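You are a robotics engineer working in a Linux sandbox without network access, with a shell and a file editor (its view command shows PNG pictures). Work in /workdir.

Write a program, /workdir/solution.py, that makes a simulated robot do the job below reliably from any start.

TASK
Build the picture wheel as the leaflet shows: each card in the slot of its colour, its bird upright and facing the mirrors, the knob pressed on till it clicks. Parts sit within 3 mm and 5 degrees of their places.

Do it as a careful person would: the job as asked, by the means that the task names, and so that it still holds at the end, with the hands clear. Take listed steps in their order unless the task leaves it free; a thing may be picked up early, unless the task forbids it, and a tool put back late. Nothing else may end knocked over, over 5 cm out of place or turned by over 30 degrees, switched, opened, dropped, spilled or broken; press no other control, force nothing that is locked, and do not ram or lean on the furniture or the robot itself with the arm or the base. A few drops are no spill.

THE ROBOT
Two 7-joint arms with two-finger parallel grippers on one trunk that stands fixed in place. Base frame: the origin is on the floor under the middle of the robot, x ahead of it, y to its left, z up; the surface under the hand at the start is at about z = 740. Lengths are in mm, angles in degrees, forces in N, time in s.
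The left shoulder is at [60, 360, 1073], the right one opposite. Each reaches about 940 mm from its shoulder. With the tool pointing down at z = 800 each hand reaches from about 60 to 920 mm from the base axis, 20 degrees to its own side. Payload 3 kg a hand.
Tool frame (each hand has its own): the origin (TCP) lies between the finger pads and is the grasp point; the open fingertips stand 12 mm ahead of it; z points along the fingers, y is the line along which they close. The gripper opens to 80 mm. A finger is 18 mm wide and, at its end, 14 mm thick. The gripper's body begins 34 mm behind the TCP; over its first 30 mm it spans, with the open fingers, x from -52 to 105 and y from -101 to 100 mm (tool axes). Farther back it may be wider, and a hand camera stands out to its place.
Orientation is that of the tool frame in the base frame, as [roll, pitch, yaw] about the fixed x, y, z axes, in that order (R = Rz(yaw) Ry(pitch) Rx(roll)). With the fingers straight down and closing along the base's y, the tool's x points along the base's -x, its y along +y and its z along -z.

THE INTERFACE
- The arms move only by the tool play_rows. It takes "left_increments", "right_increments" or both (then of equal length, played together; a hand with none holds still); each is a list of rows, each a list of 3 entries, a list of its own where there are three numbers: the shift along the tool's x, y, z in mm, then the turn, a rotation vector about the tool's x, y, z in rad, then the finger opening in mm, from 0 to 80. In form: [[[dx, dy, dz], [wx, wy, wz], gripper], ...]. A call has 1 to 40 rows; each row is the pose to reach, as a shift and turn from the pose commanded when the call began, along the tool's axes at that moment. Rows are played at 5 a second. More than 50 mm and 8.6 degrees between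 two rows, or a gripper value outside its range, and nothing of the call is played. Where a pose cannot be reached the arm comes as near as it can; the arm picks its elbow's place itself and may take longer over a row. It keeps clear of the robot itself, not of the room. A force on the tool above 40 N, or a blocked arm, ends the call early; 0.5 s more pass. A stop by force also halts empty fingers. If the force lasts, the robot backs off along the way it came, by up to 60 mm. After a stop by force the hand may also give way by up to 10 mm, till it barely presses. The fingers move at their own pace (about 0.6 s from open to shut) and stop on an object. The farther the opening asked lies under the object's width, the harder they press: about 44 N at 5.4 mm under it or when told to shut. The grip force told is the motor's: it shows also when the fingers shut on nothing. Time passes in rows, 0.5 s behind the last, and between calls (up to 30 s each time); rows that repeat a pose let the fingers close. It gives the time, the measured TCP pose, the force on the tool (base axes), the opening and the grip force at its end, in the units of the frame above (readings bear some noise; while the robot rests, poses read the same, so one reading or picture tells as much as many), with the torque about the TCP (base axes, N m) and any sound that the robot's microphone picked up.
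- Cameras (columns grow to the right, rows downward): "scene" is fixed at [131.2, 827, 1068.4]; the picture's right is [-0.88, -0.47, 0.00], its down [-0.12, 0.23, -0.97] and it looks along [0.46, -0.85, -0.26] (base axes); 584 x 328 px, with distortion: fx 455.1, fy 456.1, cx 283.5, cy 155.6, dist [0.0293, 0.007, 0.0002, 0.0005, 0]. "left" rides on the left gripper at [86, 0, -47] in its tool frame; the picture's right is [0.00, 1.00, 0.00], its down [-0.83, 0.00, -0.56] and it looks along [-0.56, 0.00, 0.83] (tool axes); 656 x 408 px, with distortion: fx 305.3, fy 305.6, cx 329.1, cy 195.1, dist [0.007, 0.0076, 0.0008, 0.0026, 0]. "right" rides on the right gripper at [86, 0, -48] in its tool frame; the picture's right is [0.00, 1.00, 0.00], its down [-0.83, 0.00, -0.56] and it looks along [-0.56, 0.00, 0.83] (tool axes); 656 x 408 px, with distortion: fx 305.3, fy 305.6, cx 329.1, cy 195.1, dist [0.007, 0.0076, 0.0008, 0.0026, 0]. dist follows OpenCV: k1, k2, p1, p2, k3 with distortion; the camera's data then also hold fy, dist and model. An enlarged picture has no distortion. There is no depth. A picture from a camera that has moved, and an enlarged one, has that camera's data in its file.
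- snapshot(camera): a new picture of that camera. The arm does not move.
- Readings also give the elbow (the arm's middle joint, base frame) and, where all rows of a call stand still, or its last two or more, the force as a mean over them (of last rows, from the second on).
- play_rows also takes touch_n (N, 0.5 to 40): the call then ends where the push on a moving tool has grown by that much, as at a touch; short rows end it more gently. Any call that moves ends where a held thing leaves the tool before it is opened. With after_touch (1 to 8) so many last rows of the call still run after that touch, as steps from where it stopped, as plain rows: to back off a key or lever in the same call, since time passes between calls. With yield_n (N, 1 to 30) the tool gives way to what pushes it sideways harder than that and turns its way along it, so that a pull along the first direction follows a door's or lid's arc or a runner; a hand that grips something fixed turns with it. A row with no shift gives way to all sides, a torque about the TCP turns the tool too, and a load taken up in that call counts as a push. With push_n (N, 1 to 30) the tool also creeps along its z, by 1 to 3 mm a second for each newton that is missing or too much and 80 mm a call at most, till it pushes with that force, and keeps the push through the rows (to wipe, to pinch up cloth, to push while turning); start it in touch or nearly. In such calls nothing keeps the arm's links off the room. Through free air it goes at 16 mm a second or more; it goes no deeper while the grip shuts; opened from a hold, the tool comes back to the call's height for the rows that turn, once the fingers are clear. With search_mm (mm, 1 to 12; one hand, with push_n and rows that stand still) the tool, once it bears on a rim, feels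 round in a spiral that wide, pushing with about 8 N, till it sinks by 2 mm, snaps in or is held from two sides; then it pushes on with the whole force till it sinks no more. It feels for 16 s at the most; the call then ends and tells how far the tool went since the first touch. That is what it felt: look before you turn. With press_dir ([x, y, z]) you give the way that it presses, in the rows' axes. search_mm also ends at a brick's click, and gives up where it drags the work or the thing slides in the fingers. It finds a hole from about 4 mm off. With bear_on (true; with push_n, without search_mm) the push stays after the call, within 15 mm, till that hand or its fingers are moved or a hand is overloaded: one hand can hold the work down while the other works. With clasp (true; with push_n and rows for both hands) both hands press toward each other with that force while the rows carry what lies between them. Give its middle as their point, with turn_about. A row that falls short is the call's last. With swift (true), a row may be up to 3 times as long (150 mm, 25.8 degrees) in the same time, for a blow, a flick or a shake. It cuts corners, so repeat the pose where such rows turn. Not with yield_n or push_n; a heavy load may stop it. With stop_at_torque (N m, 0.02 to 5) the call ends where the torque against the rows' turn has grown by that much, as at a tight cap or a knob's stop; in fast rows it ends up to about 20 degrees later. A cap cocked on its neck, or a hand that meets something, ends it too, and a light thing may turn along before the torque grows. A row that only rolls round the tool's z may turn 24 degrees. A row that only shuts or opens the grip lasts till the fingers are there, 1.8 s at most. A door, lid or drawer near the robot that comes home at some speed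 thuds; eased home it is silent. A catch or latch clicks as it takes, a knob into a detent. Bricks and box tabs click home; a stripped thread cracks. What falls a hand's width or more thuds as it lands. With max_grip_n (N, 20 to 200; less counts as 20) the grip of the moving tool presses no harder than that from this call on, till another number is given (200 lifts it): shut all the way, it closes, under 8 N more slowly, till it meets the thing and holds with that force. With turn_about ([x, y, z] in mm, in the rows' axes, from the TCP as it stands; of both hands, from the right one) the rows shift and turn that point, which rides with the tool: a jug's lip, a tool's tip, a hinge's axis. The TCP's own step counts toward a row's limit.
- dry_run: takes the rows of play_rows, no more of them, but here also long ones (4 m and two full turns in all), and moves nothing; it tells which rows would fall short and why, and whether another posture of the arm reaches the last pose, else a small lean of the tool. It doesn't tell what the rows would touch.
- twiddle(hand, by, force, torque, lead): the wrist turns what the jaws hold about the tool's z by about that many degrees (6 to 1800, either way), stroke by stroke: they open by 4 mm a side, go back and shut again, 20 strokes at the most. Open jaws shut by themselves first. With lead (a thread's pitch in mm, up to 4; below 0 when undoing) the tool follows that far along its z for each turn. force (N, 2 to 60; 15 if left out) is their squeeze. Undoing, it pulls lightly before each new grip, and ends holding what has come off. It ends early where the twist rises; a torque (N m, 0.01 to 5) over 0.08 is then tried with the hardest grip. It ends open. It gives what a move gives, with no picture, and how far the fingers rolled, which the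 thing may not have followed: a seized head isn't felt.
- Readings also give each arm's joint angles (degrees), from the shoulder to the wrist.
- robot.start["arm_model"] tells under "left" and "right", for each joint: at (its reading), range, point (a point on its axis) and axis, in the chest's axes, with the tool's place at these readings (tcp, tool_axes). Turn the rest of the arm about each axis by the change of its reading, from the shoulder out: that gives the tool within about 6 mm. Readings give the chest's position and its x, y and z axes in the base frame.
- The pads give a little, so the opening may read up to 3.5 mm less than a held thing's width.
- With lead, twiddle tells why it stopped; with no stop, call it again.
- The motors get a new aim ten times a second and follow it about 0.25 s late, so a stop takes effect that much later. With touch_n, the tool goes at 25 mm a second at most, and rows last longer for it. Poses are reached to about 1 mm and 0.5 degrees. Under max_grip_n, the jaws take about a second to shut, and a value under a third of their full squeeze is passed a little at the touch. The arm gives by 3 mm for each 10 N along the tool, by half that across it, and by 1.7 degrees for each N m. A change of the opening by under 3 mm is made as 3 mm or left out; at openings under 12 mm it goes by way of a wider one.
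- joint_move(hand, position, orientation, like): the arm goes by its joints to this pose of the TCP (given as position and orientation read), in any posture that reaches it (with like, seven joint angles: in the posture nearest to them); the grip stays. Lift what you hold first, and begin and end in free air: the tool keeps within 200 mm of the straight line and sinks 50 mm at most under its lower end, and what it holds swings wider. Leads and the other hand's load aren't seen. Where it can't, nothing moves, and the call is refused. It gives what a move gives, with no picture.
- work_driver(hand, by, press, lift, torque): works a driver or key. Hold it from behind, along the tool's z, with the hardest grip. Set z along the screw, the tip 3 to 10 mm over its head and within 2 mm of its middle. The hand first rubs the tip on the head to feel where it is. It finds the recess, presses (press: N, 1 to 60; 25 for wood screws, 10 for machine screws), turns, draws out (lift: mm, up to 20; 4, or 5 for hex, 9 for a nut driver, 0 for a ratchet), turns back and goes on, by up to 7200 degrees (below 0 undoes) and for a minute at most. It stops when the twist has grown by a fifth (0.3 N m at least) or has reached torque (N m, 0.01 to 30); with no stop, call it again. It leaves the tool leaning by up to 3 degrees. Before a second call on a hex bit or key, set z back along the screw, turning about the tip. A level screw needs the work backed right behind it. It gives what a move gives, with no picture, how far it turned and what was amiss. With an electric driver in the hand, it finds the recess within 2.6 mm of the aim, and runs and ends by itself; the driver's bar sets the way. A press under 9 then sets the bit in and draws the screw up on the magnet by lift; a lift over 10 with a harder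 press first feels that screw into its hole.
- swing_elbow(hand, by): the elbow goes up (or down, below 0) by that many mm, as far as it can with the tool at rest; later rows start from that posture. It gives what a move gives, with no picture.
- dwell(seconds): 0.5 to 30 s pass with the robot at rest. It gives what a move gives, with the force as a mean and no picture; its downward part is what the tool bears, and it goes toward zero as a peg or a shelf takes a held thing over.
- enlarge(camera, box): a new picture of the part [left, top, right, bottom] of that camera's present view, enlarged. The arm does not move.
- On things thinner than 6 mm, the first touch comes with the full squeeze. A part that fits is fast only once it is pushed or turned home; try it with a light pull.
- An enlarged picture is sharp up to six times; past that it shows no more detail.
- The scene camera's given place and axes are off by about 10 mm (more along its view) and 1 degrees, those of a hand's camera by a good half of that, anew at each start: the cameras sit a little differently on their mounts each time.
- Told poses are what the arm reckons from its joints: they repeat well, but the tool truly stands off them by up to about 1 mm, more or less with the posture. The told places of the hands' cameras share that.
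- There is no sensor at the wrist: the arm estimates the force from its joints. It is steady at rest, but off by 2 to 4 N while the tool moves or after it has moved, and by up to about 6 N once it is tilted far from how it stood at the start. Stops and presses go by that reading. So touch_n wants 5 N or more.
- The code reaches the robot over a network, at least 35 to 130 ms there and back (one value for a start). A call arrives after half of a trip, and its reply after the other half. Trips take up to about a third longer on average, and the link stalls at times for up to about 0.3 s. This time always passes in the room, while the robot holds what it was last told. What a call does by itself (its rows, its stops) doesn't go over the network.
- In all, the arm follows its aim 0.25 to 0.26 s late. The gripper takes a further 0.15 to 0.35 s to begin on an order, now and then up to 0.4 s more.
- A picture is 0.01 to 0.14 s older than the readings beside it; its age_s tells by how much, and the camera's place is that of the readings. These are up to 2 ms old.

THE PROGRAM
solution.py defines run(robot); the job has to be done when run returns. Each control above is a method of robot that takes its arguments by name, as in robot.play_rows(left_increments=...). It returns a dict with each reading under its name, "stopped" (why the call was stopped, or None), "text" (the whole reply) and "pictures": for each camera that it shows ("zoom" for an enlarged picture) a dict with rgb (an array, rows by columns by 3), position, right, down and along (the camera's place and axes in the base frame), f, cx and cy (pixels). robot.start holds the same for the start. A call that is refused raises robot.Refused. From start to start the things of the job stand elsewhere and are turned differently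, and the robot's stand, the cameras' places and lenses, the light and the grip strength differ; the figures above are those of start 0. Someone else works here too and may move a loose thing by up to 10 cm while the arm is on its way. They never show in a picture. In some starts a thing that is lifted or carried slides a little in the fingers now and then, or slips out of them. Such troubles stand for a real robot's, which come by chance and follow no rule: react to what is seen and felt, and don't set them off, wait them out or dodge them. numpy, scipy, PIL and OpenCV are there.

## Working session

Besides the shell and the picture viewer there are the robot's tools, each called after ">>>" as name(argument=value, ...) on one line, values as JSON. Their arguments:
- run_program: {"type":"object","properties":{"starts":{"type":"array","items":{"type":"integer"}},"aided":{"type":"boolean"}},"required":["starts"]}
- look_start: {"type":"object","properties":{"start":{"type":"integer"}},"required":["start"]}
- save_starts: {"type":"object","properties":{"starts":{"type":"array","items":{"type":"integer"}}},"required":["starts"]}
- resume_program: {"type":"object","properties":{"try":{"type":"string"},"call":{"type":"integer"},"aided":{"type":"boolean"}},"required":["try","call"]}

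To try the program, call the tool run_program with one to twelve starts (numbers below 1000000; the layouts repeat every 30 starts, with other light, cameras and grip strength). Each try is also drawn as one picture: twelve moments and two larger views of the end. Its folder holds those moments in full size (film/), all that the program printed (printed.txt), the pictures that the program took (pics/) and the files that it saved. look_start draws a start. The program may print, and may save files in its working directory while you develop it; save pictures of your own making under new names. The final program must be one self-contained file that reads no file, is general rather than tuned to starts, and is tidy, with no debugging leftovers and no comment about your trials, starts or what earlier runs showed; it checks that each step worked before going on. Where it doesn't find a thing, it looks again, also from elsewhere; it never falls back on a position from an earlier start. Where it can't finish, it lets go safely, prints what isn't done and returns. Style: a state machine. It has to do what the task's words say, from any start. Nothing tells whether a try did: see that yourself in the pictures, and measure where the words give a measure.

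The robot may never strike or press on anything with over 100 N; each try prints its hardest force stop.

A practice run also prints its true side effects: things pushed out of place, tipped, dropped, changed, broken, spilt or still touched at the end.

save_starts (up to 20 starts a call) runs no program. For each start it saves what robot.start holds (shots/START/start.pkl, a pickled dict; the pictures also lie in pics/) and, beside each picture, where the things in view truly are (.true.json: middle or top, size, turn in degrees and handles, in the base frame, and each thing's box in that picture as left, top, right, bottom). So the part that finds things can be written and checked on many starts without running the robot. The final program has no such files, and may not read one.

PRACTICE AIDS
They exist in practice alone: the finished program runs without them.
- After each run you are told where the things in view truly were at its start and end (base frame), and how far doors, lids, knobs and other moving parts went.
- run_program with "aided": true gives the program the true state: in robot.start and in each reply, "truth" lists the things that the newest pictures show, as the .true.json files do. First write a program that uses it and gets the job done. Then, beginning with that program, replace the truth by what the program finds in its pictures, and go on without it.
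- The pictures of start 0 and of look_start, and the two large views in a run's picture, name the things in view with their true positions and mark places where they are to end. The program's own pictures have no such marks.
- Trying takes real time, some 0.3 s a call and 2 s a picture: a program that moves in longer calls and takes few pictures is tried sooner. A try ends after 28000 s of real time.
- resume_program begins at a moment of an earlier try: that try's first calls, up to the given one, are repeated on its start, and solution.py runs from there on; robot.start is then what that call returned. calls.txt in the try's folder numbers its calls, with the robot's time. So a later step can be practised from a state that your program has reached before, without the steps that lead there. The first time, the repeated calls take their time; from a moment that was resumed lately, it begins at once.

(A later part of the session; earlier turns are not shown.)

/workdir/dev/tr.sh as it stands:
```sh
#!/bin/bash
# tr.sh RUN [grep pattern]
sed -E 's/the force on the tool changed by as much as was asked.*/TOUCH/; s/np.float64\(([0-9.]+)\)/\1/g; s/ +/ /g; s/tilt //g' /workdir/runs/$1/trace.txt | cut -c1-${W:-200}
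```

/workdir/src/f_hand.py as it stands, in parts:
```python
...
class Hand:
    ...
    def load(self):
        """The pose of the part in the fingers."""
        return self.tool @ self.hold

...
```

```bash
cd /workdir && W=190 dev/tr.sh 012_start0 | tail -75
```

```text
[locate pink] #289 t=451
 measure pink True [ 546.8 -101.9 749.2] ERR [0.5 1.1 1.1] 3/0 dyaw -0.4 q 0.75
[grasp pink] #293 t=456
 grasp at [ 544.4 -102. 799.1] yaw -264 lean 3
 lower left -0.3 F [-0.9, -0.2, -0.2]
[aim pink] #299 t=465
 load moved 1.3 hold [ 0. 0.4 49.9] lean 0.3 REL [-0.9 0.5 -0.9] q [0.98, 0.86]
[insert pink] #302 t=469
 lower left -0.4 F [-0.2, 0.8, 0.2]
 lower left 0.3 F [-1.6, 0.4, 2.3]
[check pink] #307 t=478
 at seat pink q 0.87 off [ 0. 0. -0.2] lean 5.3 yaw 0.2 ERR [-0.4 1. -0.8] 5/6 dyaw -0.3
[review pink] #310 t=481
 at seat drum q 0.68 off [-0.5 -0.4 0.6] lean 0.4 yaw 1.2 ERR [-0.5 1.5 0.2] 0/0 dyaw -0.2
 at seat red q 0.81 off [ 0.5 0.5 -0.6] lean 0.2 yaw 0.1 ERR [-1.1 1.3 -0.9] 0/0 dyaw -0.3
 at seat orange q 0.65 off [-0.3 -0. -0.4] lean 0.2 yaw -0.1 ERR [-0.7 1.3 -0.8] 0/0 dyaw -0.4
 at seat yellow q 0.80 off [-1. -0.2 -2.3] lean 0.0 yaw -0.0 ERR [-1.6 1.9 -2.6] 0/0 dyaw -0.4
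 at seat green q 0.80 off [-0.9 -0.3 -0.3] lean 0.8 yaw -0.3 ERR [-0.3 1.6 -0.4] 1/0 dyaw -0.7
 at seat teal q 0.85 off [ 0.1 -0.2 -0.3] lean 0.7 yaw -0.1 ERR [-0.8 0.6 -0.4] 1/1 dyaw -0.5
 at seat blue q 0.85 off [-0.1 -0.6 -0.5] lean 0.1 yaw -0.0 ERR [-1.1 1.1 -0.6] 0/0 dyaw -0.4
 at seat purple q 0.79 off [ 0.2 -0.4 -0.5] lean 0.6 yaw -0.1 ERR [-0.7 0.7 -0.6] 1/0 dyaw -0.5
 at seat pink q 0.88 off [ 0.3 0.2 -0.4] lean 5.4 yaw -0.1 ERR [-0.7 0.5 -0.7] 5/6 dyaw -0.5
 lower left -0.2 F [-1.0, 1.5, -0.6]
 straightened pink
[review pink] #326 t=511
 at seat drum q 0.68 off [-0.5 -0.4 0.6] lean 0.4 yaw 1.3 ERR [-0.4 1.4 0.2] 0/0 dyaw -0.1
 at seat red q 0.81 off [ 0.4 0.5 -0.5] lean 0.3 yaw 0.1 ERR [-1. 1.1 -0.8] 0/0 dyaw -0.3
 at seat orange q 0.66 off [-0.2 -0.2 -0.4] lean 0.1 yaw -0.1 ERR [-0.6 1.1 -0.8] 0/0 dyaw -0.4
 at seat yellow q 0.79 off [-1. -0.2 -2.3] lean 0.3 yaw -0.0 ERR [-1.6 1.9 -2.6] 0/0 dyaw -0.4
 at seat green q 0.87 off [-0.5 -0.2 -0.1] lean 0.3 yaw -0.4 ERR [-0.1 1.5 -0.3] 0/0 dyaw -0.8
 at seat teal q 0.89 off [ 0.1 -0.1 -0.2] lean 0.1 yaw -0.1 ERR [-1. 0.2 -0.3] 0/0 dyaw -0.4
 at seat blue q 0.85 off [-0.1 -0.5 -0.4] lean 0.1 yaw -0.0 ERR [-1. 0.9 -0.5] 0/0 dyaw -0.4
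 at seat purple q 0.78 off [ 0.2 -0.3 -0.5] lean 0.3 yaw -0.2 ERR [-0.8 0.6 -0.6] 0/0 dyaw -0.6
 at seat pink q 0.82 off [ 0.1 0.3 -0.4] lean 0.3 yaw -0.2 ERR [-1.1 0.8 -0.6] 0/0 dyaw -0.5
[locate knob] #334 t=524
 #336 right [498.8, 98.2, 990.7] F [-0.7, 0.0, -0.4] w 15.2 right hand out of reach, approached as far as the arm can: row 3 (row 3: joint 1 at its end (1 is at the shoulder); short by 24.0 
 #337 right [500.4, 97.7, 990.9] F [-0.8, 0.4, -0.2] w 15.2 right hand out of reach, approached as far as the arm can: row 1 (row 1: joint 1 at its end (1 is at the shoulder); short by 36.0 
 TROUBLE the right hand did not get where it should #337 q [0.82]
[recover knob] #337 t=536
[locate knob] #337 t=536
 #338 right [500.3, 97.7, 990.9] F [-0.6, 0.4, -0.4] w 15.2 right hand out of reach, approached as far as the arm can: row 2 (row 2: joint 1 at its end (1 is at the shoulder); short by 37.0 
 #339 right [500.3, 97.7, 990.9] F [-0.6, 0.4, -0.1] w 15.2 right hand out of reach, approached as far as the arm can: row 1 (row 1: joint 1 at its end (1 is at the shoulder); short by 37.0 
 TROUBLE the right hand did not get where it should #339 q [0.82]
[recover knob] #339 t=538
[locate knob] #339 t=538
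 #340 right [500.3, 97.7, 990.9] F [-0.7, 0.3, -0.4] w 15.2 right hand out of reach, approached as far as the arm can: row 2 (row 2: joint 1 at its end (1 is at the shoulder); short by 37.0 
 #341 right [500.3, 97.7, 990.9] F [-0.9, 0.3, -0.2] w 15.2 right hand out of reach, approached as far as the arm can: row 1 (row 1: joint 1 at its end (1 is at the shoulder); short by 37.0 
 TROUBLE the right hand did not get where it should #341 q [0.82]
[recover knob] #341 t=540
[locate knob] #341 t=540
 #342 right [500.3, 97.7, 990.9] F [-0.6, 0.3, -0.3] w 15.2 right hand out of reach, approached as far as the arm can: row 2 (row 2: joint 1 at its end (1 is at the shoulder); short by 37.0 
 #343 right [500.3, 97.7, 990.9] F [-0.7, 0.4, -0.4] w 15.2 right hand out of reach, approached as far as the arm can: row 1 (row 1: joint 1 at its end (1 is at the shoulder); short by 37.0 
 TROUBLE the right hand did not get where it should #343 q [0.82]
[recover knob] #343 t=541
[locate knob] #343 t=541
 #344 right [500.3, 97.7, 990.9] F [-0.6, 0.3, -0.3] w 15.2 right hand out of reach, approached as far as the arm can: row 2 (row 2: joint 1 at its end (1 is at the shoulder); short by 37.0 
 #345 right [500.3, 97.7, 990.9] F [-0.8, 0.2, -0.2] w 15.2 right hand out of reach, approached as far as the arm can: row 1 (row 1: joint 1 at its end (1 is at the shoulder); short by 37.0 
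 TROUBLE the right hand did not get where it should #345 q [0.82]
[recover knob] #345 t=544
[locate knob] #345 t=544
 #346 right [500.3, 97.7, 990.9] F [-0.7, 0.4, -0.2] w 15.2 right hand out of reach, approached as far as the arm can: row 2 (row 2: joint 1 at its end (1 is at the shoulder); short by 37.0 
 #347 right [500.3, 97.7, 990.9] F [-0.6, 0.4, -0.4] w 15.2 right hand out of reach, approached as far as the arm can: row 1 (row 1: joint 1 at its end (1 is at the shoulder); short by 37.0 
 TROUBLE the right hand did not get where it should #347 q [0.82]
[recover knob] #347 t=545
[locate knob] #347 t=545
 #348 right [500.3, 97.7, 990.9] F [-0.6, 0.5, -0.3] w 15.2 right hand out of reach, approached as far as the arm can: row 2 (row 2: joint 1 at its end (1 is at the shoulder); short by 37.0 
 #349 right [500.3, 97.7, 990.9] F [-0.8, 0.3, -0.3] w 15.2 right hand out of reach, approached as far as the arm can: row 1 (row 1: joint 1 at its end (1 is at the shoulder); short by 37.0 
 TROUBLE the right hand did not get where it should #349 q [0.82]
[recover knob] #349 t=547
[locate knob] #349 t=547
 #350 right [500.3, 97.7, 990.9] F [-0.6, 0.2, -0.3] w 15.2 right hand out of reach, approached as far as the arm can: row 2 (row 2: joint 1 at its end (1 is at the shoulder); short by 37.0 
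 #351 right [500.3, 97.7, 990.9] F [-0.7, 0.5, -0.3] w 15.2 right hand out of reach, approached as far as the arm can: row 1 (row 1: joint 1 at its end (1 is at the shoulder); short by 37.0 
 TROUBLE the right hand did not get where it should #351 q [0.82]
[give_up knob] #351 t=549
[finish knob] #351 t=549
```

```bash
cd /workdir && for s in 2 18 4; do echo == $s; W=260 dev/tr.sh 012_start$s | awk '/\[review/{f=1} f' | grep -v "at seat" | head -40; done
```

```text
== 2
[review pink] #333 t=479
 #342 right [498.0, 96.3, 904.1] F [-0.3, -0.8, -1.2] w 22.4 right hand out of reach, approached as far as the arm can: row 15 (row 15: joint 1 at its end (1 is at the shoulder); short by 9.0 mm and 7.0 degrees)
 #343 right [500.8, 96.7, 899.5] F [0.6, -1.2, -1.8] w 22.4 right hand out of reach, approached as far as the arm can: row 1 (row 1: joint 1 at its end (1 is at the shoulder); short by 11.0 mm and 5.0 degrees)
 TROUBLE the right hand did not get where it should #343 q [0.72]
[recover pink] #343 t=503
[locate knob] #343 t=503
 measure knob True [ 718.9 -299. 755.4] ERR [ 1.9 2. -3.6] 0/0 q 0.97
 hole [-1.9 -9.1 3.6] alpha 111 score 0.03 0
 hole [ 0.2 -10. -0.2] alpha 89 score 0.13 0
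 #348 right [801.1, -288.5, 896.7] F [-0.8, -0.9, -1.7] w 22.4 right hand out of reach, approached as far as the arm can: row 18 (row 18: joint 1 at its end (1 is at the shoulder); short by 8.0 mm and 7.0 degrees)
 #349 right [801.0, -288.8, 896.8] F [-1.2, -2.0, -2.3] w 22.4 right hand out of reach, approached as far as the arm can: row 1 (row 1: joint 1 at its end (1 is at the shoulder); short by 7.0 mm and 6.0 degrees)
 TROUBLE the right hand did not get where it should #349 q [0.97]
[recover knob] #349 t=515
[locate knob] #349 t=515
 measure knob True [ 719. -299.2 754.9] ERR [ 2. 1.8 -4.1] 0/0 q 0.97
 hole [-1.8 -9.1 3.6] alpha 111 score 0.01 0
 hole [ 1.5 -9.9 -0.6] alpha 86 score 0.11 0
 #355 right [800.3, -288.9, 898.1] F [-0.2, -1.5, -1.7] w 22.4 right hand out of reach, approached as far as the arm can: row 18 (row 18: joint 1 at its end (1 is at the shoulder); short by 9.0 mm and 7.0 degrees)
 #356 right [800.2, -289.1, 898.1] F [-1.5, -1.7, -2.4] w 22.4 right hand out of reach, approached as far as the arm can: row 1 (row 1: joint 1 at its end (1 is at the shoulder); short by 8.0 mm and 6.0 degrees)
 TROUBLE the right hand did not get where it should #356 q [0.97]
[recover knob] #356 t=530
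[locate knob] #356 t=530
 measure knob True [ 718.9 -299.1 755.4] ERR [ 1.9 1.9 -3.6] 0/0 q 0.98
 hole [-1.8 -9.1 3.8] alpha 112 score 0.02 0
 hole [ 1.1 -9.9 -0.4] alpha 87 score 0.13 0
 #362 right [800.1, -288.4, 897.6] F [-1.4, -1.3, 0.0] w 22.4 right hand out of reach, approached as far as the arm can: row 18 (row 18: joint 1 at its end (1 is at the shoulder); short by 9.0 mm and 7.0 degrees)
 #363 right [800.2, -288.8, 897.6] F [-0.9, -1.4, -0.1] w 22.4 right hand out of reach, approached as far as the arm can: row 1 (row 1: joint 1 at its end (1 is at the shoulder); short by 8.0 mm and 6.0 degrees)
 TROUBLE the right hand did not get where it should #363 q [0.98]
[recover knob] #363 t=545
[locate knob] #363 t=545
 measure knob True [ 718.9 -299. 755.1] ERR [ 1.9 2. -3.9] 0/0 q 0.98
 hole [-3.1 -8.9 3.3] alpha 109 score 0.01 0
 hole [ 1.4 -9.9 -0.6] alpha 87 score 0.13 0
 #369 right [800.4, -288.0, 897.5] F [-1.8, -2.3, -1.4] w 22.4 right hand out of reach, approached as far as the arm can: row 18 (row 18: joint 1 at its end (1 is at the shoulder); short by 8.0 mm and 7.0 degrees)
 #370 right [800.2, -287.9, 897.4] F [-1.9, -1.8, -1.3] w 22.4 right hand out of reach, approached as far as the arm can: row 1 (row 1: joint 1 at its end (1 is at the shoulder); short by 8.0 mm and 6.0 degrees)
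 TROUBLE the right hand did not get where it should #370 q [0.98]
[recover knob] #370 t=560
[locate knob] #370 t=560
 measure knob True [ 719. -298.9 755.2] ERR [ 2. 2.1 -3.8] 0/0 q 0.99
 hole [-1.5 -9.1 3.8] alpha 113 score 0.01 0
== 18
[review pink] #316 t=471
 lower left 0.0 F [-0.1, 1.4, -3.5]
 twisted drum -3.1
[review pink] #331 t=502
[locate knob] #338 t=512
 measure knob True [ 701.7 -315.7 756.4] ERR [ 1.7 1.3 -2.6] 0/0 q 0.88
 hole [-5.2 -8.4 1.2] alpha 97 score 0.05 0
 hole [ -0.8 -10. -0.4] alpha 88 score 0.10 0
 #343 right [803.2, -301.7, 901.3] F [-0.2, 0.5, -3.3] w 37.8 right hand out of reach, approached as far as the arm can: row 18 (row 18: the arm is stretched; short by 5.0 mm and 4.0 degrees)
 #344 right [802.9, -302.2, 900.9] F [0.0, 1.1, -1.9] w 37.8 right hand out of reach, approached as far as the arm can: row 1 (row 1: the arm is stretched; short by 6.0 mm and 5.0 degrees)
 TROUBLE the right hand did not get where it should #344 q [0.88]
[recover knob] #344 t=528
[locate knob] #344 t=528
 measure knob True [ 701.7 -315.9 756.4] ERR [ 1.7 1.1 -2.6] 0/0 q 0.92
 hole [-1.8 -9.1 3.8] alpha 112 score 0.05 0
 hole [ -0.9 -10. -0.2] alpha 89 score 0.10 0
 #350 right [802.2, -303.5, 900.9] F [-2.3, 1.3, -1.4] w 37.8 right hand out of reach, approached as far as the arm can: row 18 (row 18: the arm is stretched; short by 6.0 mm and 4.0 degrees)
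 #351 right [802.2, -303.3, 900.8] F [-0.9, 0.7, -1.9] w 37.8 right hand out of reach, approached as far as the arm can: row 1 (row 1: the arm is stretched; short by 7.0 mm and 4.0 degrees)
 TROUBLE the right hand did not get where it should #351 q [0.92]
[recover knob] #351 t=544
[locate knob] #351 t=544
 measure knob True [ 701.7 -315.7 756.2] ERR [ 1.7 1.3 -2.8] 0/0 q 0.88
 hole [-1. -9.1 4.1] alpha 114 score 0.05 0
 hole [-1.1 -9.9 -0.6] alpha 87 score 0.09 0
 #357 right [802.2, -302.8, 901.3] F [-1.3, 1.9, -1.9] w 37.8 right hand out of reach, approached as far as the arm can: row 18 (row 18: the arm is stretched; short by 6.0 mm and 3.0 degrees)
 #358 right [801.3, -302.4, 900.3] F [-1.3, 1.5, -2.5] w 37.8 right hand out of reach, approached as far as the arm can: row 1 (row 1: the arm is stretched; short by 7.0 mm and 4.0 degrees)
 TROUBLE the right hand did not get where it should #358 q [0.88]
[recover knob] #358 t=559
[locate knob] #358 t=559
 measure knob True [ 701.6 -315.9 756.4] ERR [ 1.6 1.1 -2.6] 0/0 q 0.90
 hole [-6.3 -7.7 0.9] alpha 95 score 0.04 0
 hole [ -0.5 -10. -0.4] alpha 88 score 0.10 0
 #364 right [802.7, -302.7, 901.4] F [-0.8, 1.2, -1.2] w 37.8 right hand out of reach, approached as far as the arm can: row 18 (row 18: the arm is stretched; short by 6.0 mm and 4.0 degrees)
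 #365 right [801.8, -302.1, 900.8] F [0.3, 1.9, -1.2] w 37.8 right hand out of reach, approached as far as the arm can: row 1 (row 1: the arm is stretched; short by 7.0 mm and 5.0 degrees)
 TROUBLE the right hand did not get where it should #365 q [0.9]
[recover knob] #365 t=574
[locate knob] #365 t=574
 measure knob True [ 701.8 -315.8 756.3] ERR [ 1.8 1.2 -2.7] 0/0 q 0.89
 hole [-2. -9.1 3.6] alpha 111 score 0.05 0
 hole [ -0.4 -10. -0.2] alpha 89 score 0.10 0
== 4
[review pink] #342 t=509
 lower left -0.2 F [1.6, 1.1, 3.6]
 straightened green
[review pink] #357 t=538
[locate knob] #365 t=550
 measure knob True [ 640.5 -292.5 751.6] ERR [0.5 0.5 0.6] 0/157 q 0.94
 hole [-3.8 -0.4 9.2] alpha 158 score 0.99 157
[grasp knob] #369 t=562
 grasp at [ 642.2 -291.9 758.4] yaw 20 lean 15
 lower left 0.4 F [1.6, 1.9, 0.9]
[inspect_knob knob] #378 t=574
[set_down knob] #378 t=574
 #381 right [327.4, -316.0, 997.5] F [-0.7, 2.9, 0.6] w 22.3 right hand out of reach, approached as far as the arm can: row 10 (row 10: the arm would meet the robot's body; short by 5.0 mm and 2.0 degrees)
 #382 right [327.5, -315.8, 997.6] F [-1.5, 3.2, 1.2] w 22.3 right hand out of reach, approached as far as the arm can: row 1 (row 1: the arm would meet the robot's body; short by 22.0 mm and 5.0 degrees)
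 TROUBLE the right hand did not get where it should #382 q [0.97]
[recover knob] #382 t=582
[inspect_knob knob] #382 t=582
[set_down knob] #382 t=582
 #385 right [328.1, -318.6, 996.9] F [-0.4, 1.2, 0.9] w 22.3 right hand out of reach, approached as far as the arm can: row 10 (row 10: the arm would meet the robot's body; short by 3.0 mm and 1.0 degrees)
 #386 right [328.1, -318.5, 997.0] F [-0.5, 1.3, 1.0] w 22.3 right hand out of reach, approached as far as the arm can: row 1 (row 1: the arm would meet the robot's body; short by 25.0 mm and 6.0 degrees)
 TROUBLE the right hand did not get where it should #386 q [0.97]
[recover knob] #386 t=588
[inspect_knob knob] #386 t=588
[set_down knob] #386 t=588
 #389 right [328.4, -317.9, 998.5] F [-0.3, 2.2, 2.1] w 22.3 right hand out of reach, approached as far as the arm can: row 10 (row 10: the arm would meet the robot's body; short by 4.0 mm and 2.0 degrees)
 #390 right [328.4, -317.8, 998.4] F [-0.3, 2.1, 2.0] w 22.3 right hand out of reach, approached as far as the arm can: row 1 (row 1: the arm would meet the robot's body; short by 22.0 mm and 5.0 degrees)
 TROUBLE the right hand did not get where it should #390 q [0.97]
[recover knob] #390 t=595
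[inspect_knob knob] #390 t=595
[set_down knob] #390 t=595
 #393 right [329.0, -318.0, 998.3] F [0.7, 3.0, 1.9] w 22.3 right hand out of reach, approached as far as the arm can: row 10 (row 10: the arm would meet the robot's body; short by 4.0 mm and 2.0 degrees)
 #394 right [329.0, -317.7, 998.4] F [0.6, 2.0, 1.9] w 22.3 right hand out of reach, approached as far as the arm can: row 1 (row 1: the arm would meet the robot's body; short by 22.0 mm and 5.0 degrees)
 TROUBLE the right hand did not get where it should #394 q [0.97]
[recover knob] #394 t=601
[inspect_knob knob] #394 t=601
[set_down knob] #394 t=601
 #397 right [327.6, -316.9, 997.6] F [1.8, 1.3, 3.5] w 22.3 right hand out of reach, approached as far as the arm can: row 10 (row 10: the arm would meet the robot's body; short by 5.0 mm and 2.0 degrees)
 #398 right [327.7, -317.1, 998.0] F [1.3, 1.8, 2.1] w 22.3 right hand out of reach, approached as far as the arm can: row 1 (row 1: the arm would meet the robot's body; short by 22.0 mm and 5.0 degrees)
 TROUBLE the right hand did not get where it should #398 q [0.97]
[recover knob] #398 t=608
```

```bash
cd /workdir && cat > dev/joints.py <<'E'
import sys,pickle,numpy as np
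np.set_printoptions(precision=0,suppress=True,linewidth=200)
from scipy.spatial.transform import Rotation
L=pickle.load(open(f'runs/{sys.argv[1]}/rec.pkl','rb')); lo,hi=int(sys.argv[2]),int(sys.argv[3]); h=sys.argv[4] if len(sys.argv)>4 else 'right'
for i,(m,kw,r) in enumerate(L):
    if lo<=i<=hi and isinstance(r,dict) and (h+'_increments' in kw or kw.get('hand')==h):
        R=Rotation.from_euler('xyz',r[h+'_orientation'],degrees=True).as_matrix()
        yaw=np.degrees(np.arctan2(R[1,1],R[0,1]))-90
        print(i,np.array(r[h+'_position']),'yaw %.0f lean %.0f'%(yaw%360,np.degrees(np.arccos(-R[2,2]))),np.array(r[h+'_joint angles']),np.array(r[h+'_elbow']))
E
python - <<'E'
import pickle,numpy as np
L=pickle.load(open('/workdir/runs/012_start0/rec.pkl','rb'))
am=L[0][2]['arm_model']
import pprint; pprint.pprint(am['right'],width=200)
E
python dev/joints.py 012_start0 300 338; python dev/joints.py 012_start2 333 350
```

```text
{'at': [-0.1, -30.75, -0.34, 147.62, -0.18, 63.17, -0.44],
 'axis': [[0.0, 0.0, 1.0], [0.0017, 1.0, 0.0], [-0.5113, 0.0009, 0.8594], [0.0068, 1.0, 0.003], [0.892, -0.0047, -0.452], [0.0054, 1.0, 0.0003], [-0.0006, 0.0003, -1.0]],
 'point': [[60.0, -360.0, 0.0], [60.0, -360.0, 0.0], [-101.6, -359.7, 271.6], [-30.7, -360.3, 313.8], [349.2, -362.6, 213.8], [349.2, -362.6, 213.8], [437.1, -363.1, 106.7]],
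 'range': [[-164.0, 164.0], [-99.0, 99.0], [-164.0, 164.0], [6.0, 174.0], [-164.0, 164.0], [-33.0, 179.0], [-209.0, 119.0]],
 'slides': [False, False, False, False, False, False, False],
 'tcp': [437.0, -363.0, 6.7],
 'tool_axes': [[-1.0, -0.0022, 0.0006], [-0.0022, 1.0, 0.0003], [-0.0006, 0.0003, -1.0]]}
300 [540.  -9. 923.] yaw 9 lean 0 [ 153.  -46. -109.  113.  -52.   61.   60.] [ 315. -402. 1272.]
303 [542. -11. 853.] yaw 8 lean 0 [ 157.  -51. -116.  113.  -58.   55.   63.] [ 338. -396. 1241.]
304 [542. -11. 848.] yaw 8 lean 1 [ 158.  -52. -117.  113.  -58.   55.   63.] [ 340. -395. 1238.]
305 [542. -11. 836.] yaw 8 lean 0 [ 159.  -53. -118.  113.  -59.   54.   63.] [ 343. -393. 1232.]
306 [542. -11. 836.] yaw 8 lean 1 [ 158.  -53. -118.  113.  -60.   54.   64.] [ 343. -393. 1233.]
307 [542. -12. 871.] yaw 8 lean 0 [ 156.  -50. -114.  114.  -56.   56.   62.] [ 332. -399. 1249.]
308 [492. -57. 961.] yaw 54 lean 5 [131. -48. -91. 129. -57.  60.  19.] [ 277. -481. 1285.]
311 [605.  35. 999.] yaw 170 lean 0 [ 161.  -65.  -95.   89.  -64.   86. -102.] [ 360. -376. 1201.]
313 [506. -15. 999.] yaw 80 lean 0 [142. -50. -91. 117. -54.  72.  -7.] [ 303. -444. 1274.]
315 [ 457.   85. 1000.] yaw 350 lean 0 [ 163.  -35. -106.  111.  -38.   64.   83.] [ 275. -342. 1318.]
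318 [541. -10. 860.] yaw 8 lean 0 [ 159.  -48. -118.  114.  -54.   54.   61.] [ 330. -387. 1255.]
319 [541. -10. 855.] yaw 9 lean 1 [ 159.  -48. -119.  114.  -55.   53.   62.] [ 331. -386. 1254.]
320 [541. -10. 855.] yaw 9 lean 0 [ 159.  -48. -119.  114.  -55.   53.   61.] [ 331. -386. 1253.]
321 [541. -10. 855.] yaw 9 lean 0 [ 159.  -48. -119.  114.  -55.   53.   61.] [ 331. -386. 1253.]
322 [542. -10. 855.] yaw 9 lean 0 [ 159.  -49. -119.  114.  -55.   53.   61.] [ 332. -386. 1252.]
323 [541. -11. 841.] yaw 9 lean 0 [ 158.  -52. -118.  113.  -59.   54.   63.] [ 341. -393. 1236.]
324 [541. -11. 841.] yaw 9 lean 0 [ 158.  -52. -118.  113.  -59.   54.   63.] [ 341. -393. 1236.]
325 [541. -11. 841.] yaw 9 lean 0 [ 158.  -52. -118.  113.  -59.   54.   63.] [ 341. -393. 1236.]
326 [541. -11. 876.] yaw 9 lean 0 [ 156.  -50. -114.  114.  -56.   57.   62.] [ 330. -398. 1253.]
327 [600.  30. 989.] yaw 155 lean 0 [160. -63. -97.  92. -63.  83. -87.] [ 357. -382. 1207.]
328 [605.  34. 999.] yaw 170 lean 0 [ 161.  -64.  -96.   90.  -64.   85. -102.] [ 359. -376. 1204.]
330 [506. -15. 999.] yaw 80 lean 0 [142. -49. -92. 117. -53.  72.  -7.] [ 301. -441. 1278.]
332 [ 456.   84. 1000.] yaw 350 lean 0 [ 163.  -34. -106.  112.  -37.   63.   83.] [ 272. -341. 1321.]
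336 [499.  98. 991.] yaw 351 lean 0 [164. -68. -90. 100. -68.  86.  92.] [ 365. -363. 1190.]
337 [500.  98. 991.] yaw 351 lean 0 [164. -68. -90. 100. -68.  86.  92.] [ 365. -363. 1190.]
338 [500.  98. 991.] yaw 351 lean 0 [164. -68. -90. 100. -68.  86.  92.] [ 365. -363. 1190.]
334 [490.  55. 985.] yaw 118 lean 2 [155. -61. -92. 109. -62.  78. -37.] [ 345. -404. 1226.]
335 [512.  64. 996.] yaw 170 lean 0 [158. -66. -90. 103. -66.  85. -90.] [ 358. -390. 1204.]
337 [442.  16. 996.] yaw 80 lean 0 [144. -53. -87. 122. -57.  74.   3.] [ 310. -439. 1267.]
339 [395.  86. 995.] yaw 350 lean 0 [158. -34. -98. 120. -39.  62.  90.] [ 264. -354. 1328.]
342 [498.  96. 904.] yaw 89 lean 0 [164. -81. -91. 103. -82.  86.  -2.] [ 383. -370. 1121.]
343 [501.  97. 900.] yaw 90 lean 0 [164. -81. -92. 102. -82.  86.  -5.] [ 383. -369. 1119.]
344 [ 698. -300.  893.] yaw 0 lean 3 [126. -80. -94.  98. -78.  87.  43.] [ 310. -564. 1125.]
346 [ 717. -329.  894.] yaw 75 lean 3 [126. -81. -93.  96. -83.  89. -34.] [ 310. -565. 1119.]
348 [ 801. -288.  897.] yaw 177 lean 15 [ 164.  -84.  -97.   35.  -75.  105. -158.] [ 386. -369. 1097.]
349 [ 801. -289.  897.] yaw 178 lean 15 [ 164.  -84.  -97.   36.  -75.  105. -158.] [ 386. -369. 1097.]
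350 [ 711. -296.  904.] yaw 34 lean 0 [127. -76. -96.  98. -77.  82.   9.] [ 310. -559. 1142.]
```

```bash
cd /workdir && python dev/joints.py 012_start0 0 300 | awk 'NR<=16 || NR%7==0'; echo; python dev/joints.py 012_start0 0 300 left | awk 'NR%4==0'; python dev/joints.py 012_start4 365 383; python dev/joints.py 012_start18 338 345
```

```text
3 [ 547. -241. 1083.] yaw 360 lean 12 [  5.  -1.   8. 116.   3.  77.  12.] [ 133. -343. 1391.]
6 [480. 118. 980.] yaw 315 lean 0 [ 31.  21.  20. 105.  -8.  55.  99.] [ 207. -240. 1339.]
8 [508.  70. 990.] yaw 0 lean 15 [18. 26. 27. 97. -1. 71. 44.] [ 242. -261. 1326.]
10 [445. -29. 951.] yaw 50 lean 20 [ 12.  -2.  30. 148.  15.  14. -22.] [ 113. -307. 1391.]
12 [ 529. -151.  919.] yaw 90 lean 40 [   1.    8.   16.  137.   62.   42. -124.] [ 182. -336. 1375.]
14 [561.  41. 975.] yaw 135 lean 5 [ 27.  22.  14. 104. -13.  55. -87.] [ 222. -255. 1336.]
16 [529.  73. 991.] yaw 190 lean 20 [  25.   15.   20.  117.  -29.   35. -125.] [ 190. -269. 1359.]
18 [ 428. -362. 1054.] yaw 41 lean 4 [  0. -29.   0. 149.  -2.  63. -39.] [ -20. -360. 1390.]
19 [ 400. -480. 1071.] yaw 360 lean 0 [-14. -34.  -5. 151.  -3.  63. -17.] [ -44. -340. 1382.]
47 [ 519. -167.  963.] yaw 90 lean 40 [  47.    0.  -33.  140.   59.   47. -121.] [ 140. -340. 1389.]
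72 [362. -94. 964.] yaw 45 lean 40 [  38.  -14.   13.  152.  143.   -2. -137.] [  50. -344. 1399.]
83 [ 520. -170.  964.] yaw 90 lean 40 [  40.   -0.  -26.  140.   58.   47. -120.] [ 140. -341. 1389.]
86 [ 446. -154.  987.] yaw 360 lean 3 [ 20. -11.   8. 144.   4.  50.  25.] [  75. -343. 1399.]
88 [ 574. -126.  950.] yaw 0 lean 3 [ 18.  13.   6. 120.  -0.  50.  24.] [ 199. -305. 1363.]
90 [ 597. -181.  953.] yaw 75 lean 3 [  8.  13.  11. 120.  -6.  49. -51.] [ 204. -323. 1364.]
92 [ 622. -136.  832.] yaw 79 lean 0 [ 13.  30.   9. 115.  -8.  35. -51.] [ 281. -297. 1305.]
98 [ 622. -137.  821.] yaw 78 lean 0 [ 12.  32.   9. 115.  -8.  35. -51.] [ 287. -296. 1299.]
108 [462.  71. 978.] yaw 0 lean 5 [ 41.  12.   7. 119.  -7.  46.  53.] [ 162. -258. 1366.]
120 [ 550. -156.  823.] yaw 96 lean 0 [ 21.  22.   1. 131.  -1.  27. -72.] [ 242. -287. 1335.]
129 [557. 124. 835.] yaw 158 lean 1 [  33.   43.   14.   92.  -13.   46. -106.] [ 280. -195. 1249.]
141 [ 486. -216.  798.] yaw 96 lean 1 [ 30.  18.  -9. 146.   9.  16. -83.] [ 218. -285. 1349.]
150 [595.  86. 835.] yaw 113 lean 0 [ 43.  43.  -4.  91.   4.  47. -75.] [ 265. -175. 1248.]
162 [ 561. -262.  822.] yaw 96 lean 0 [ 33.  21. -20. 135.  16.  26. -96.] [ 232. -281. 1339.]
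171 [596.  34. 852.] yaw 67 lean 0 [ 52.  37. -17. 100.  15.  45. -40.] [ 237. -175. 1276.]
180 [431. -93. 930.] yaw 355 lean 3 [ 69.  -2. -34. 143.   1.  40.  39.] [ 124. -321. 1391.]
190 [ 474. -109.  822.] yaw 95 lean 1 [ 64.  20. -30. 139.  22.  26. -80.] [ 173. -219. 1345.]
199 [558.  -6. 870.] yaw 22 lean 1 [ 71.  33. -38. 112.  29.  45.  -6.] [ 181. -161. 1302.]
210 [530.  59. 851.] yaw 348 lean 0 [ 83.  42. -45. 107.  39.  48.  30.] [ 150. -115. 1270.]
217 [462.  71. 987.] yaw 0 lean 3 [ 86.  18. -43. 113.  16.  57.  35.] [ 125. -210. 1356.]
229 [ 491. -270.  797.] yaw 96 lean 1 [ 138.  -27. -134.  144.  -51.   25.  -48.] [ 243. -446. 1330.]
238 [570. 117. 847.] yaw 145 lean 0 [  71.   48.  -34.   90.   32.   52. -119.] [ 197. -110. 1233.]
248 [ 519. -241.  930.] yaw 55 lean 3 [101.  18. -85. 139.  23.  44. -57.] [ 122. -244. 1372.]
259 [600.  71. 851.] yaw 99 lean 1 [ 71.  49. -40.  92.  36.  53. -80.] [ 201. -113. 1234.]
268 [ 434. -147.  931.] yaw 355 lean 3 [130.  28. -99. 145.  40.  50.   5.] [  34. -203. 1358.]
278 [587.  17. 923.] yaw 54 lean 0 [ 164.  -48. -117.  101.  -48.   62.   10.] [ 329. -362. 1258.]
287 [517.  20. 960.] yaw 9 lean 6 [ 153.  -40. -105.  116.  -52.   59.   64.] [ 294. -389. 1299.]
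299 [ 546. -103.  824.] yaw 96 lean 0 [ 140.  -62. -109.  121.  -73.   60.  -24.] [ 332. -488. 1200.]

22 [513.  60. 986.] yaw 360 lean 15 [  7.  13.  25. 114.   3.  67.  31.] [ 197.  307. 1365.]
30 [532.  59. 985.] yaw 170 lean 20 [  34.    2.   -2.  136.  -18.   25. -142.] [ 139.  309. 1386.]
37 [472. 317. 904.] yaw 285 lean 30 [ 27.   2. -12. 143. -31.  55. -38.] [ 152.  333. 1385.]
43 [464. 345. 762.] yaw 235 lean 0 [  17.   21.   -9.  152.   25.    8. -142.] [ 246.  318. 1338.]
50 [533.  58. 876.] yaw 2 lean 0 [ 52.  20. -19. 125.  11.  36.  27.] [ 194.  234. 1343.]
54 [533.  59. 831.] yaw 2 lean 0 [ 50.  26. -16. 125.  14.  31.  25.] [ 212.  217. 1324.]
61 [608. 408. 941.] yaw 285 lean 3 [ 28.  12. -32. 126.   5.  44. -82.] [ 201.  336. 1367.]
67 [626. 347. 774.] yaw 270 lean 1 [  21.   35.  -18.  121.   21.   27. -104.] [ 297.  296. 1288.]
75 [532.  58. 888.] yaw 293 lean 1 [ 53.  19. -20. 125.   9.  38. -40.] [ 188.  237. 1347.]
79 [531.  58. 831.] yaw 293 lean 1 [ 50.  26. -17. 124.  13.  32. -43.] [ 211.  215. 1324.]
101 [531. 276. 964.] yaw 270 lean 40 [ 89. -68. -91. 140. -39.  48. -63.] [ 138.  654. 1191.]
366 [ 610. -298.  885.] yaw 360 lean 3 [-52.  35.  60. 122. -40.  50.  33.] [ 248. -485. 1309.]
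368 [ 637. -329.  886.] yaw 75 lean 3 [-58.  46.  67. 117. -55.  58. -36.] [ 256. -530. 1271.]
370 [ 651. -258.  896.] yaw 75 lean 30 [-28.  46.  56.  99. -59.  86. -27.] [ 322. -421. 1258.]
372 [ 650. -289.  792.] yaw 20 lean 15 [-35.  54.  49. 100. -46.  66.  15.] [ 332. -473. 1215.]
374 [ 649. -289.  784.] yaw 20 lean 15 [-34.  54.  48. 101. -47.  65.  15.] [ 333. -473. 1212.]
375 [ 649. -289.  783.] yaw 20 lean 15 [-34.  54.  48. 101. -47.  64.  16.] [ 333. -473. 1212.]
376 [ 643. -292.  760.] yaw 20 lean 15 [-34.  56.  46. 101. -48.  62.  16.] [ 337. -474. 1203.]
377 [ 643. -292.  759.] yaw 20 lean 15 [-34.  56.  46. 101. -48.  62.  16.] [ 337. -474. 1203.]
378 [ 643. -292.  784.] yaw 20 lean 15 [-36.  54.  49. 102. -47.  64.  15.] [ 330. -477. 1216.]
379 [ 288. -236. 1074.] yaw 0 lean 12 [-115.   58.  146.  157.  -20.   85.   51.] [   6. -588. 1300.]
381 [ 327. -316.  998.] yaw 43 lean 12 [-127.   84.  124.  174.  -57.   76.    5.] [ -73. -649. 1149.]
382 [ 328. -316.  998.] yaw 43 lean 12 [-127.   84.  124.  174.  -57.   76.    5.] [ -73. -649. 1149.]
383 [ 288. -239. 1075.] yaw 0 lean 12 [-112.   60.  144.  156.  -22.   87.   53.] [  17. -601. 1289.]
339 [ 663. -319.  906.] yaw 0 lean 3 [ 56.  40. -58. 110.  40.  57. -22.] [ 248. -204. 1290.]
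341 [ 693. -364.  905.] yaw 75 lean 3 [ 41.  36. -45. 106.  28.  52. -92.] [ 274. -252. 1295.]
343 [ 803. -302.  901.] yaw 180 lean 16 [   8.   72.  -15.   26.   15.   99. -178.] [ 385. -336. 1093.]
344 [ 803. -302.  901.] yaw 180 lean 16 [   8.   72.  -15.   26.   14.   99. -179.] [ 385. -336. 1093.]
345 [ 684. -312.  912.] yaw 35 lean 1 [ 44.  32. -43. 109.  29.  50. -49.] [ 257. -249. 1309.]
```

```bash
cd /workdir && cat dev/replay.py; cp solution.py tmp/sol012.py; python dev/replay.py runs/012_start18 342 2>&1 | tail -5
```

```text
"""replay.py RUN [stop_call]: feeds a recorded run's replies to the present code (as long as the calls agree)."""
import sys,pickle,glob,os
import numpy as np, cv2
sys.path.insert(0,'/workdir/dev')
class End(BaseException): pass
def load(run,own=False):
    import build
    G={'_LIVE':True,'__name__':'sol'}
    exec(compile(open(f'{run}/solution.py').read() if own else build.s,'solution.py','exec'),G); return G
def replay(run,stop=10**9,own=False,G=None):
    L=pickle.load(open(f'{run}/rec.pkl','rb')); G=G or load(run,own)
    class R:
        class Refused(Exception): pass
        start=L[0][2]; n=0
        def __getattr__(s,m):
            def call(**kw):
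                s.n+=1
                if s.n>=len(L) or s.n>stop: raise End
                mm,k0,rep=L[s.n]
                if mm!=m or (m=='play_rows' and ('left_increments' in kw)!=('left_increments' in k0)): print('diverged at',s.n,m,mm); raise End
                if isinstance(rep,str): raise s.Refused(rep)
                rep=dict(rep)
                if m=='enlarge':
                    fs=sorted(glob.glob(f'{run}/pics/*_zoom.png'),key=lambda f:int(os.path.basename(f).split('_')[0]))
                    k=sum(1 for e in L[:s.n] if e[0]=='enlarge' and not isinstance(e[2],str))
                    rep['pictures']={'zoom':dict(rep['pictures']['zoom'],rgb=cv2.imread(fs[k])[...,::-1].copy())}
                return rep
            return call
    try: G['run'](R())
    except End: pass
    return G
def draw(G,entry):
    n,views,bodies,q,among,errs=entry; out=[]
    for view,er in zip(views,errs):
        view.error=er; im=np.clip(view.rgb,0,255).astype(np.uint8).copy()
        for b in bodies:
            S=G['outline'](view,b,[o for o in bodies if o is not b]+among)
            if not S: continue
            off,w=G['match_edges'](view,S,3); tol=max(1.3,.2*view.scale(b.place))
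            for p,o,ww in zip(np.vstack([s[2] for s in S]),off,w):
                cv2.circle(im,(int(p[0]*16),int(p[1]*16)),22,(0,255,0) if abs(o)<tol and ww>.15 else (255,0,255),-1,cv2.LINE_AA,4)
        cv2.putText(im,'#%d q %s'%(n,np.round(q,2)),(5,20),0,.6,(255,255,0),2); out.append(cv2.resize(im,(656,408)))
    return out
def sheet(ims,path='/workdir/tmp/a.png',cols=3,scale=1.):
    ims=ims+[np.zeros_like(ims[0])]*(-len(ims)%cols)
    W=np.vstack([np.hstack(ims[k:k+cols]) for k in range(0,len(ims),cols)])
    cv2.imwrite(path,cv2.resize(W,None,fx=scale,fy=scale,interpolation=cv2.INTER_AREA)[...,::-1])
if __name__=='__main__':
    run=sys.argv[1]; calls=[int(a) for a in sys.argv[2:] if a.isdigit()]
    G=replay(run,max(calls) if calls else 10**9,own='own' in sys.argv)
    ims=[]
    for c in calls:
        e=[f for f in G['_FITS'] if f[0]==c]
        if e: ims+=draw(G,e[-1])
    if ims: sheet(ims,scale=.8)
  at seat pink q 0.82 off [ 0.2 -0.2  0. ] lean 0.1 yaw -0.2 ERR [-0.1  0.3 -0.3] tilt 0/0 dyaw -0.5
[locate knob] #338 t=512
  measure knob True [ 701.7 -315.7  756.4] ERR [ 1.7  1.3 -2.6] tilt 0/0  q 0.88
  hole [-5.2 -8.4  1.2] alpha 97 score 0.05 0
  hole [ -0.8 -10.   -0.4] alpha 88 score 0.10 0
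```

View /workdir/tmp/a.png

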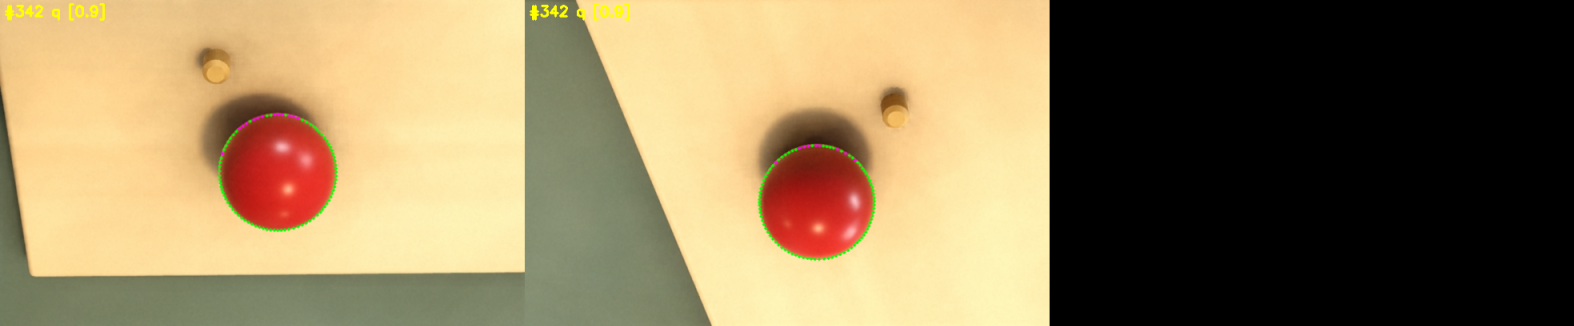

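```bash
cd /workdir && python - <<'E'
import json,glob
for s in range(30):
    for f in sorted(glob.glob(f'shots/{s}/**/*.true.json',recursive=True)):
        d=json.load(open(f)); d=d if isinstance(d,list) else d.get('things',d)
        k=[t for t in d if t['name']=='ball knob']
        if k: print(s,{a:b for a,b in k[0].items() if a in('centre','size','tilt','top','middle')}); break
E
```

```text
0 {'centre': [389.0, -161.0, 751.0], 'size': [24.0, 24.0, 23.0], 'tilt': 78}
1 {'centre': [633.0, -333.0, 759.0], 'size': [24.0, 24.0, 23.0], 'tilt': 0}
2 {'centre': [717.0, -301.0, 759.0], 'size': [24.0, 24.0, 23.0], 'tilt': 0}
3 {'centre': [705.0, -382.0, 751.0], 'size': [24.0, 24.0, 23.0], 'tilt': 117}
4 {'centre': [640.0, -293.0, 751.0], 'size': [24.0, 24.0, 23.0], 'tilt': 157}
5 {'centre': [584.0, -326.0, 751.0], 'size': [24.0, 24.0, 23.0], 'tilt': 0}
6 {'centre': [702.0, -375.0, 759.0], 'size': [24.0, 24.0, 23.0], 'tilt': 0}
7 {'centre': [671.0, -320.0, 751.0], 'size': [24.0, 24.0, 23.0], 'tilt': 0}
8 {'centre': [466.0, -206.0, 751.0], 'size': [24.0, 24.0, 23.0], 'tilt': 180}
9 {'centre': [615.0, -260.0, 759.0], 'size': [24.0, 24.0, 23.0], 'tilt': 0}
10 {'centre': [557.0, -292.0, 751.0], 'size': [24.0, 24.0, 23.0], 'tilt': 0}
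11 {'centre': [623.0, -277.0, 759.0], 'size': [24.0, 24.0, 23.0], 'tilt': 0}
12 {'centre': [539.0, -149.0, 759.0], 'size': [24.0, 24.0, 23.0], 'tilt': 0}
13 {'centre': [774.0, -253.0, 751.0], 'size': [24.0, 24.0, 23.0], 'tilt': 0}
14 {'centre': [544.0, -286.0, 751.0], 'size': [24.0, 24.0, 23.0], 'tilt': 0}
15 {'centre': [713.0, -263.0, 751.0], 'size': [24.0, 24.0, 23.0], 'tilt': 0}
16 {'centre': [455.0, -293.0, 759.0], 'size': [24.0, 24.0, 23.0], 'tilt': 0}
17 {'centre': [573.0, -375.0, 759.0], 'size': [24.0, 24.0, 23.0], 'tilt': 0}
18 {'centre': [701.0, -317.0, 759.0], 'size': [24.0, 24.0, 23.0], 'tilt': 0}
19 {'centre': [799.0, -430.0, 752.0], 'size': [24.0, 24.0, 23.0], 'tilt': 8}
20 {'centre': [519.0, -261.0, 759.0], 'size': [24.0, 24.0, 23.0], 'tilt': 0}
21 {'centre': [674.0, -145.0, 751.0], 'size': [24.0, 24.0, 23.0], 'tilt': 0}
22 {'centre': [572.0, -368.0, 759.0], 'size': [24.0, 24.0, 23.0], 'tilt': 0}
23 {'centre': [546.0, -265.0, 759.0], 'size': [24.0, 24.0, 23.0], 'tilt': 0}
24 {'centre': [552.0, -352.0, 759.0], 'size': [24.0, 24.0, 23.0], 'tilt': 0}
25 {'centre': [491.0, -318.0, 759.0], 'size': [24.0, 24.0, 23.0], 'tilt': 0}
26 {'centre': [395.0, -342.0, 751.0], 'size': [24.0, 24.0, 23.0], 'tilt': 137}
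27 {'centre': [361.0, -361.0, 751.0], 'size': [24.0, 24.0, 23.0], 'tilt': 157}
28 {'centre': [589.0, -329.0, 751.0], 'size': [24.0, 24.0, 23.0], 'tilt': 0}
29 {'centre': [623.0, -202.0, 751.0], 'size': [24.0, 24.0, 23.0], 'tilt': 0}
```

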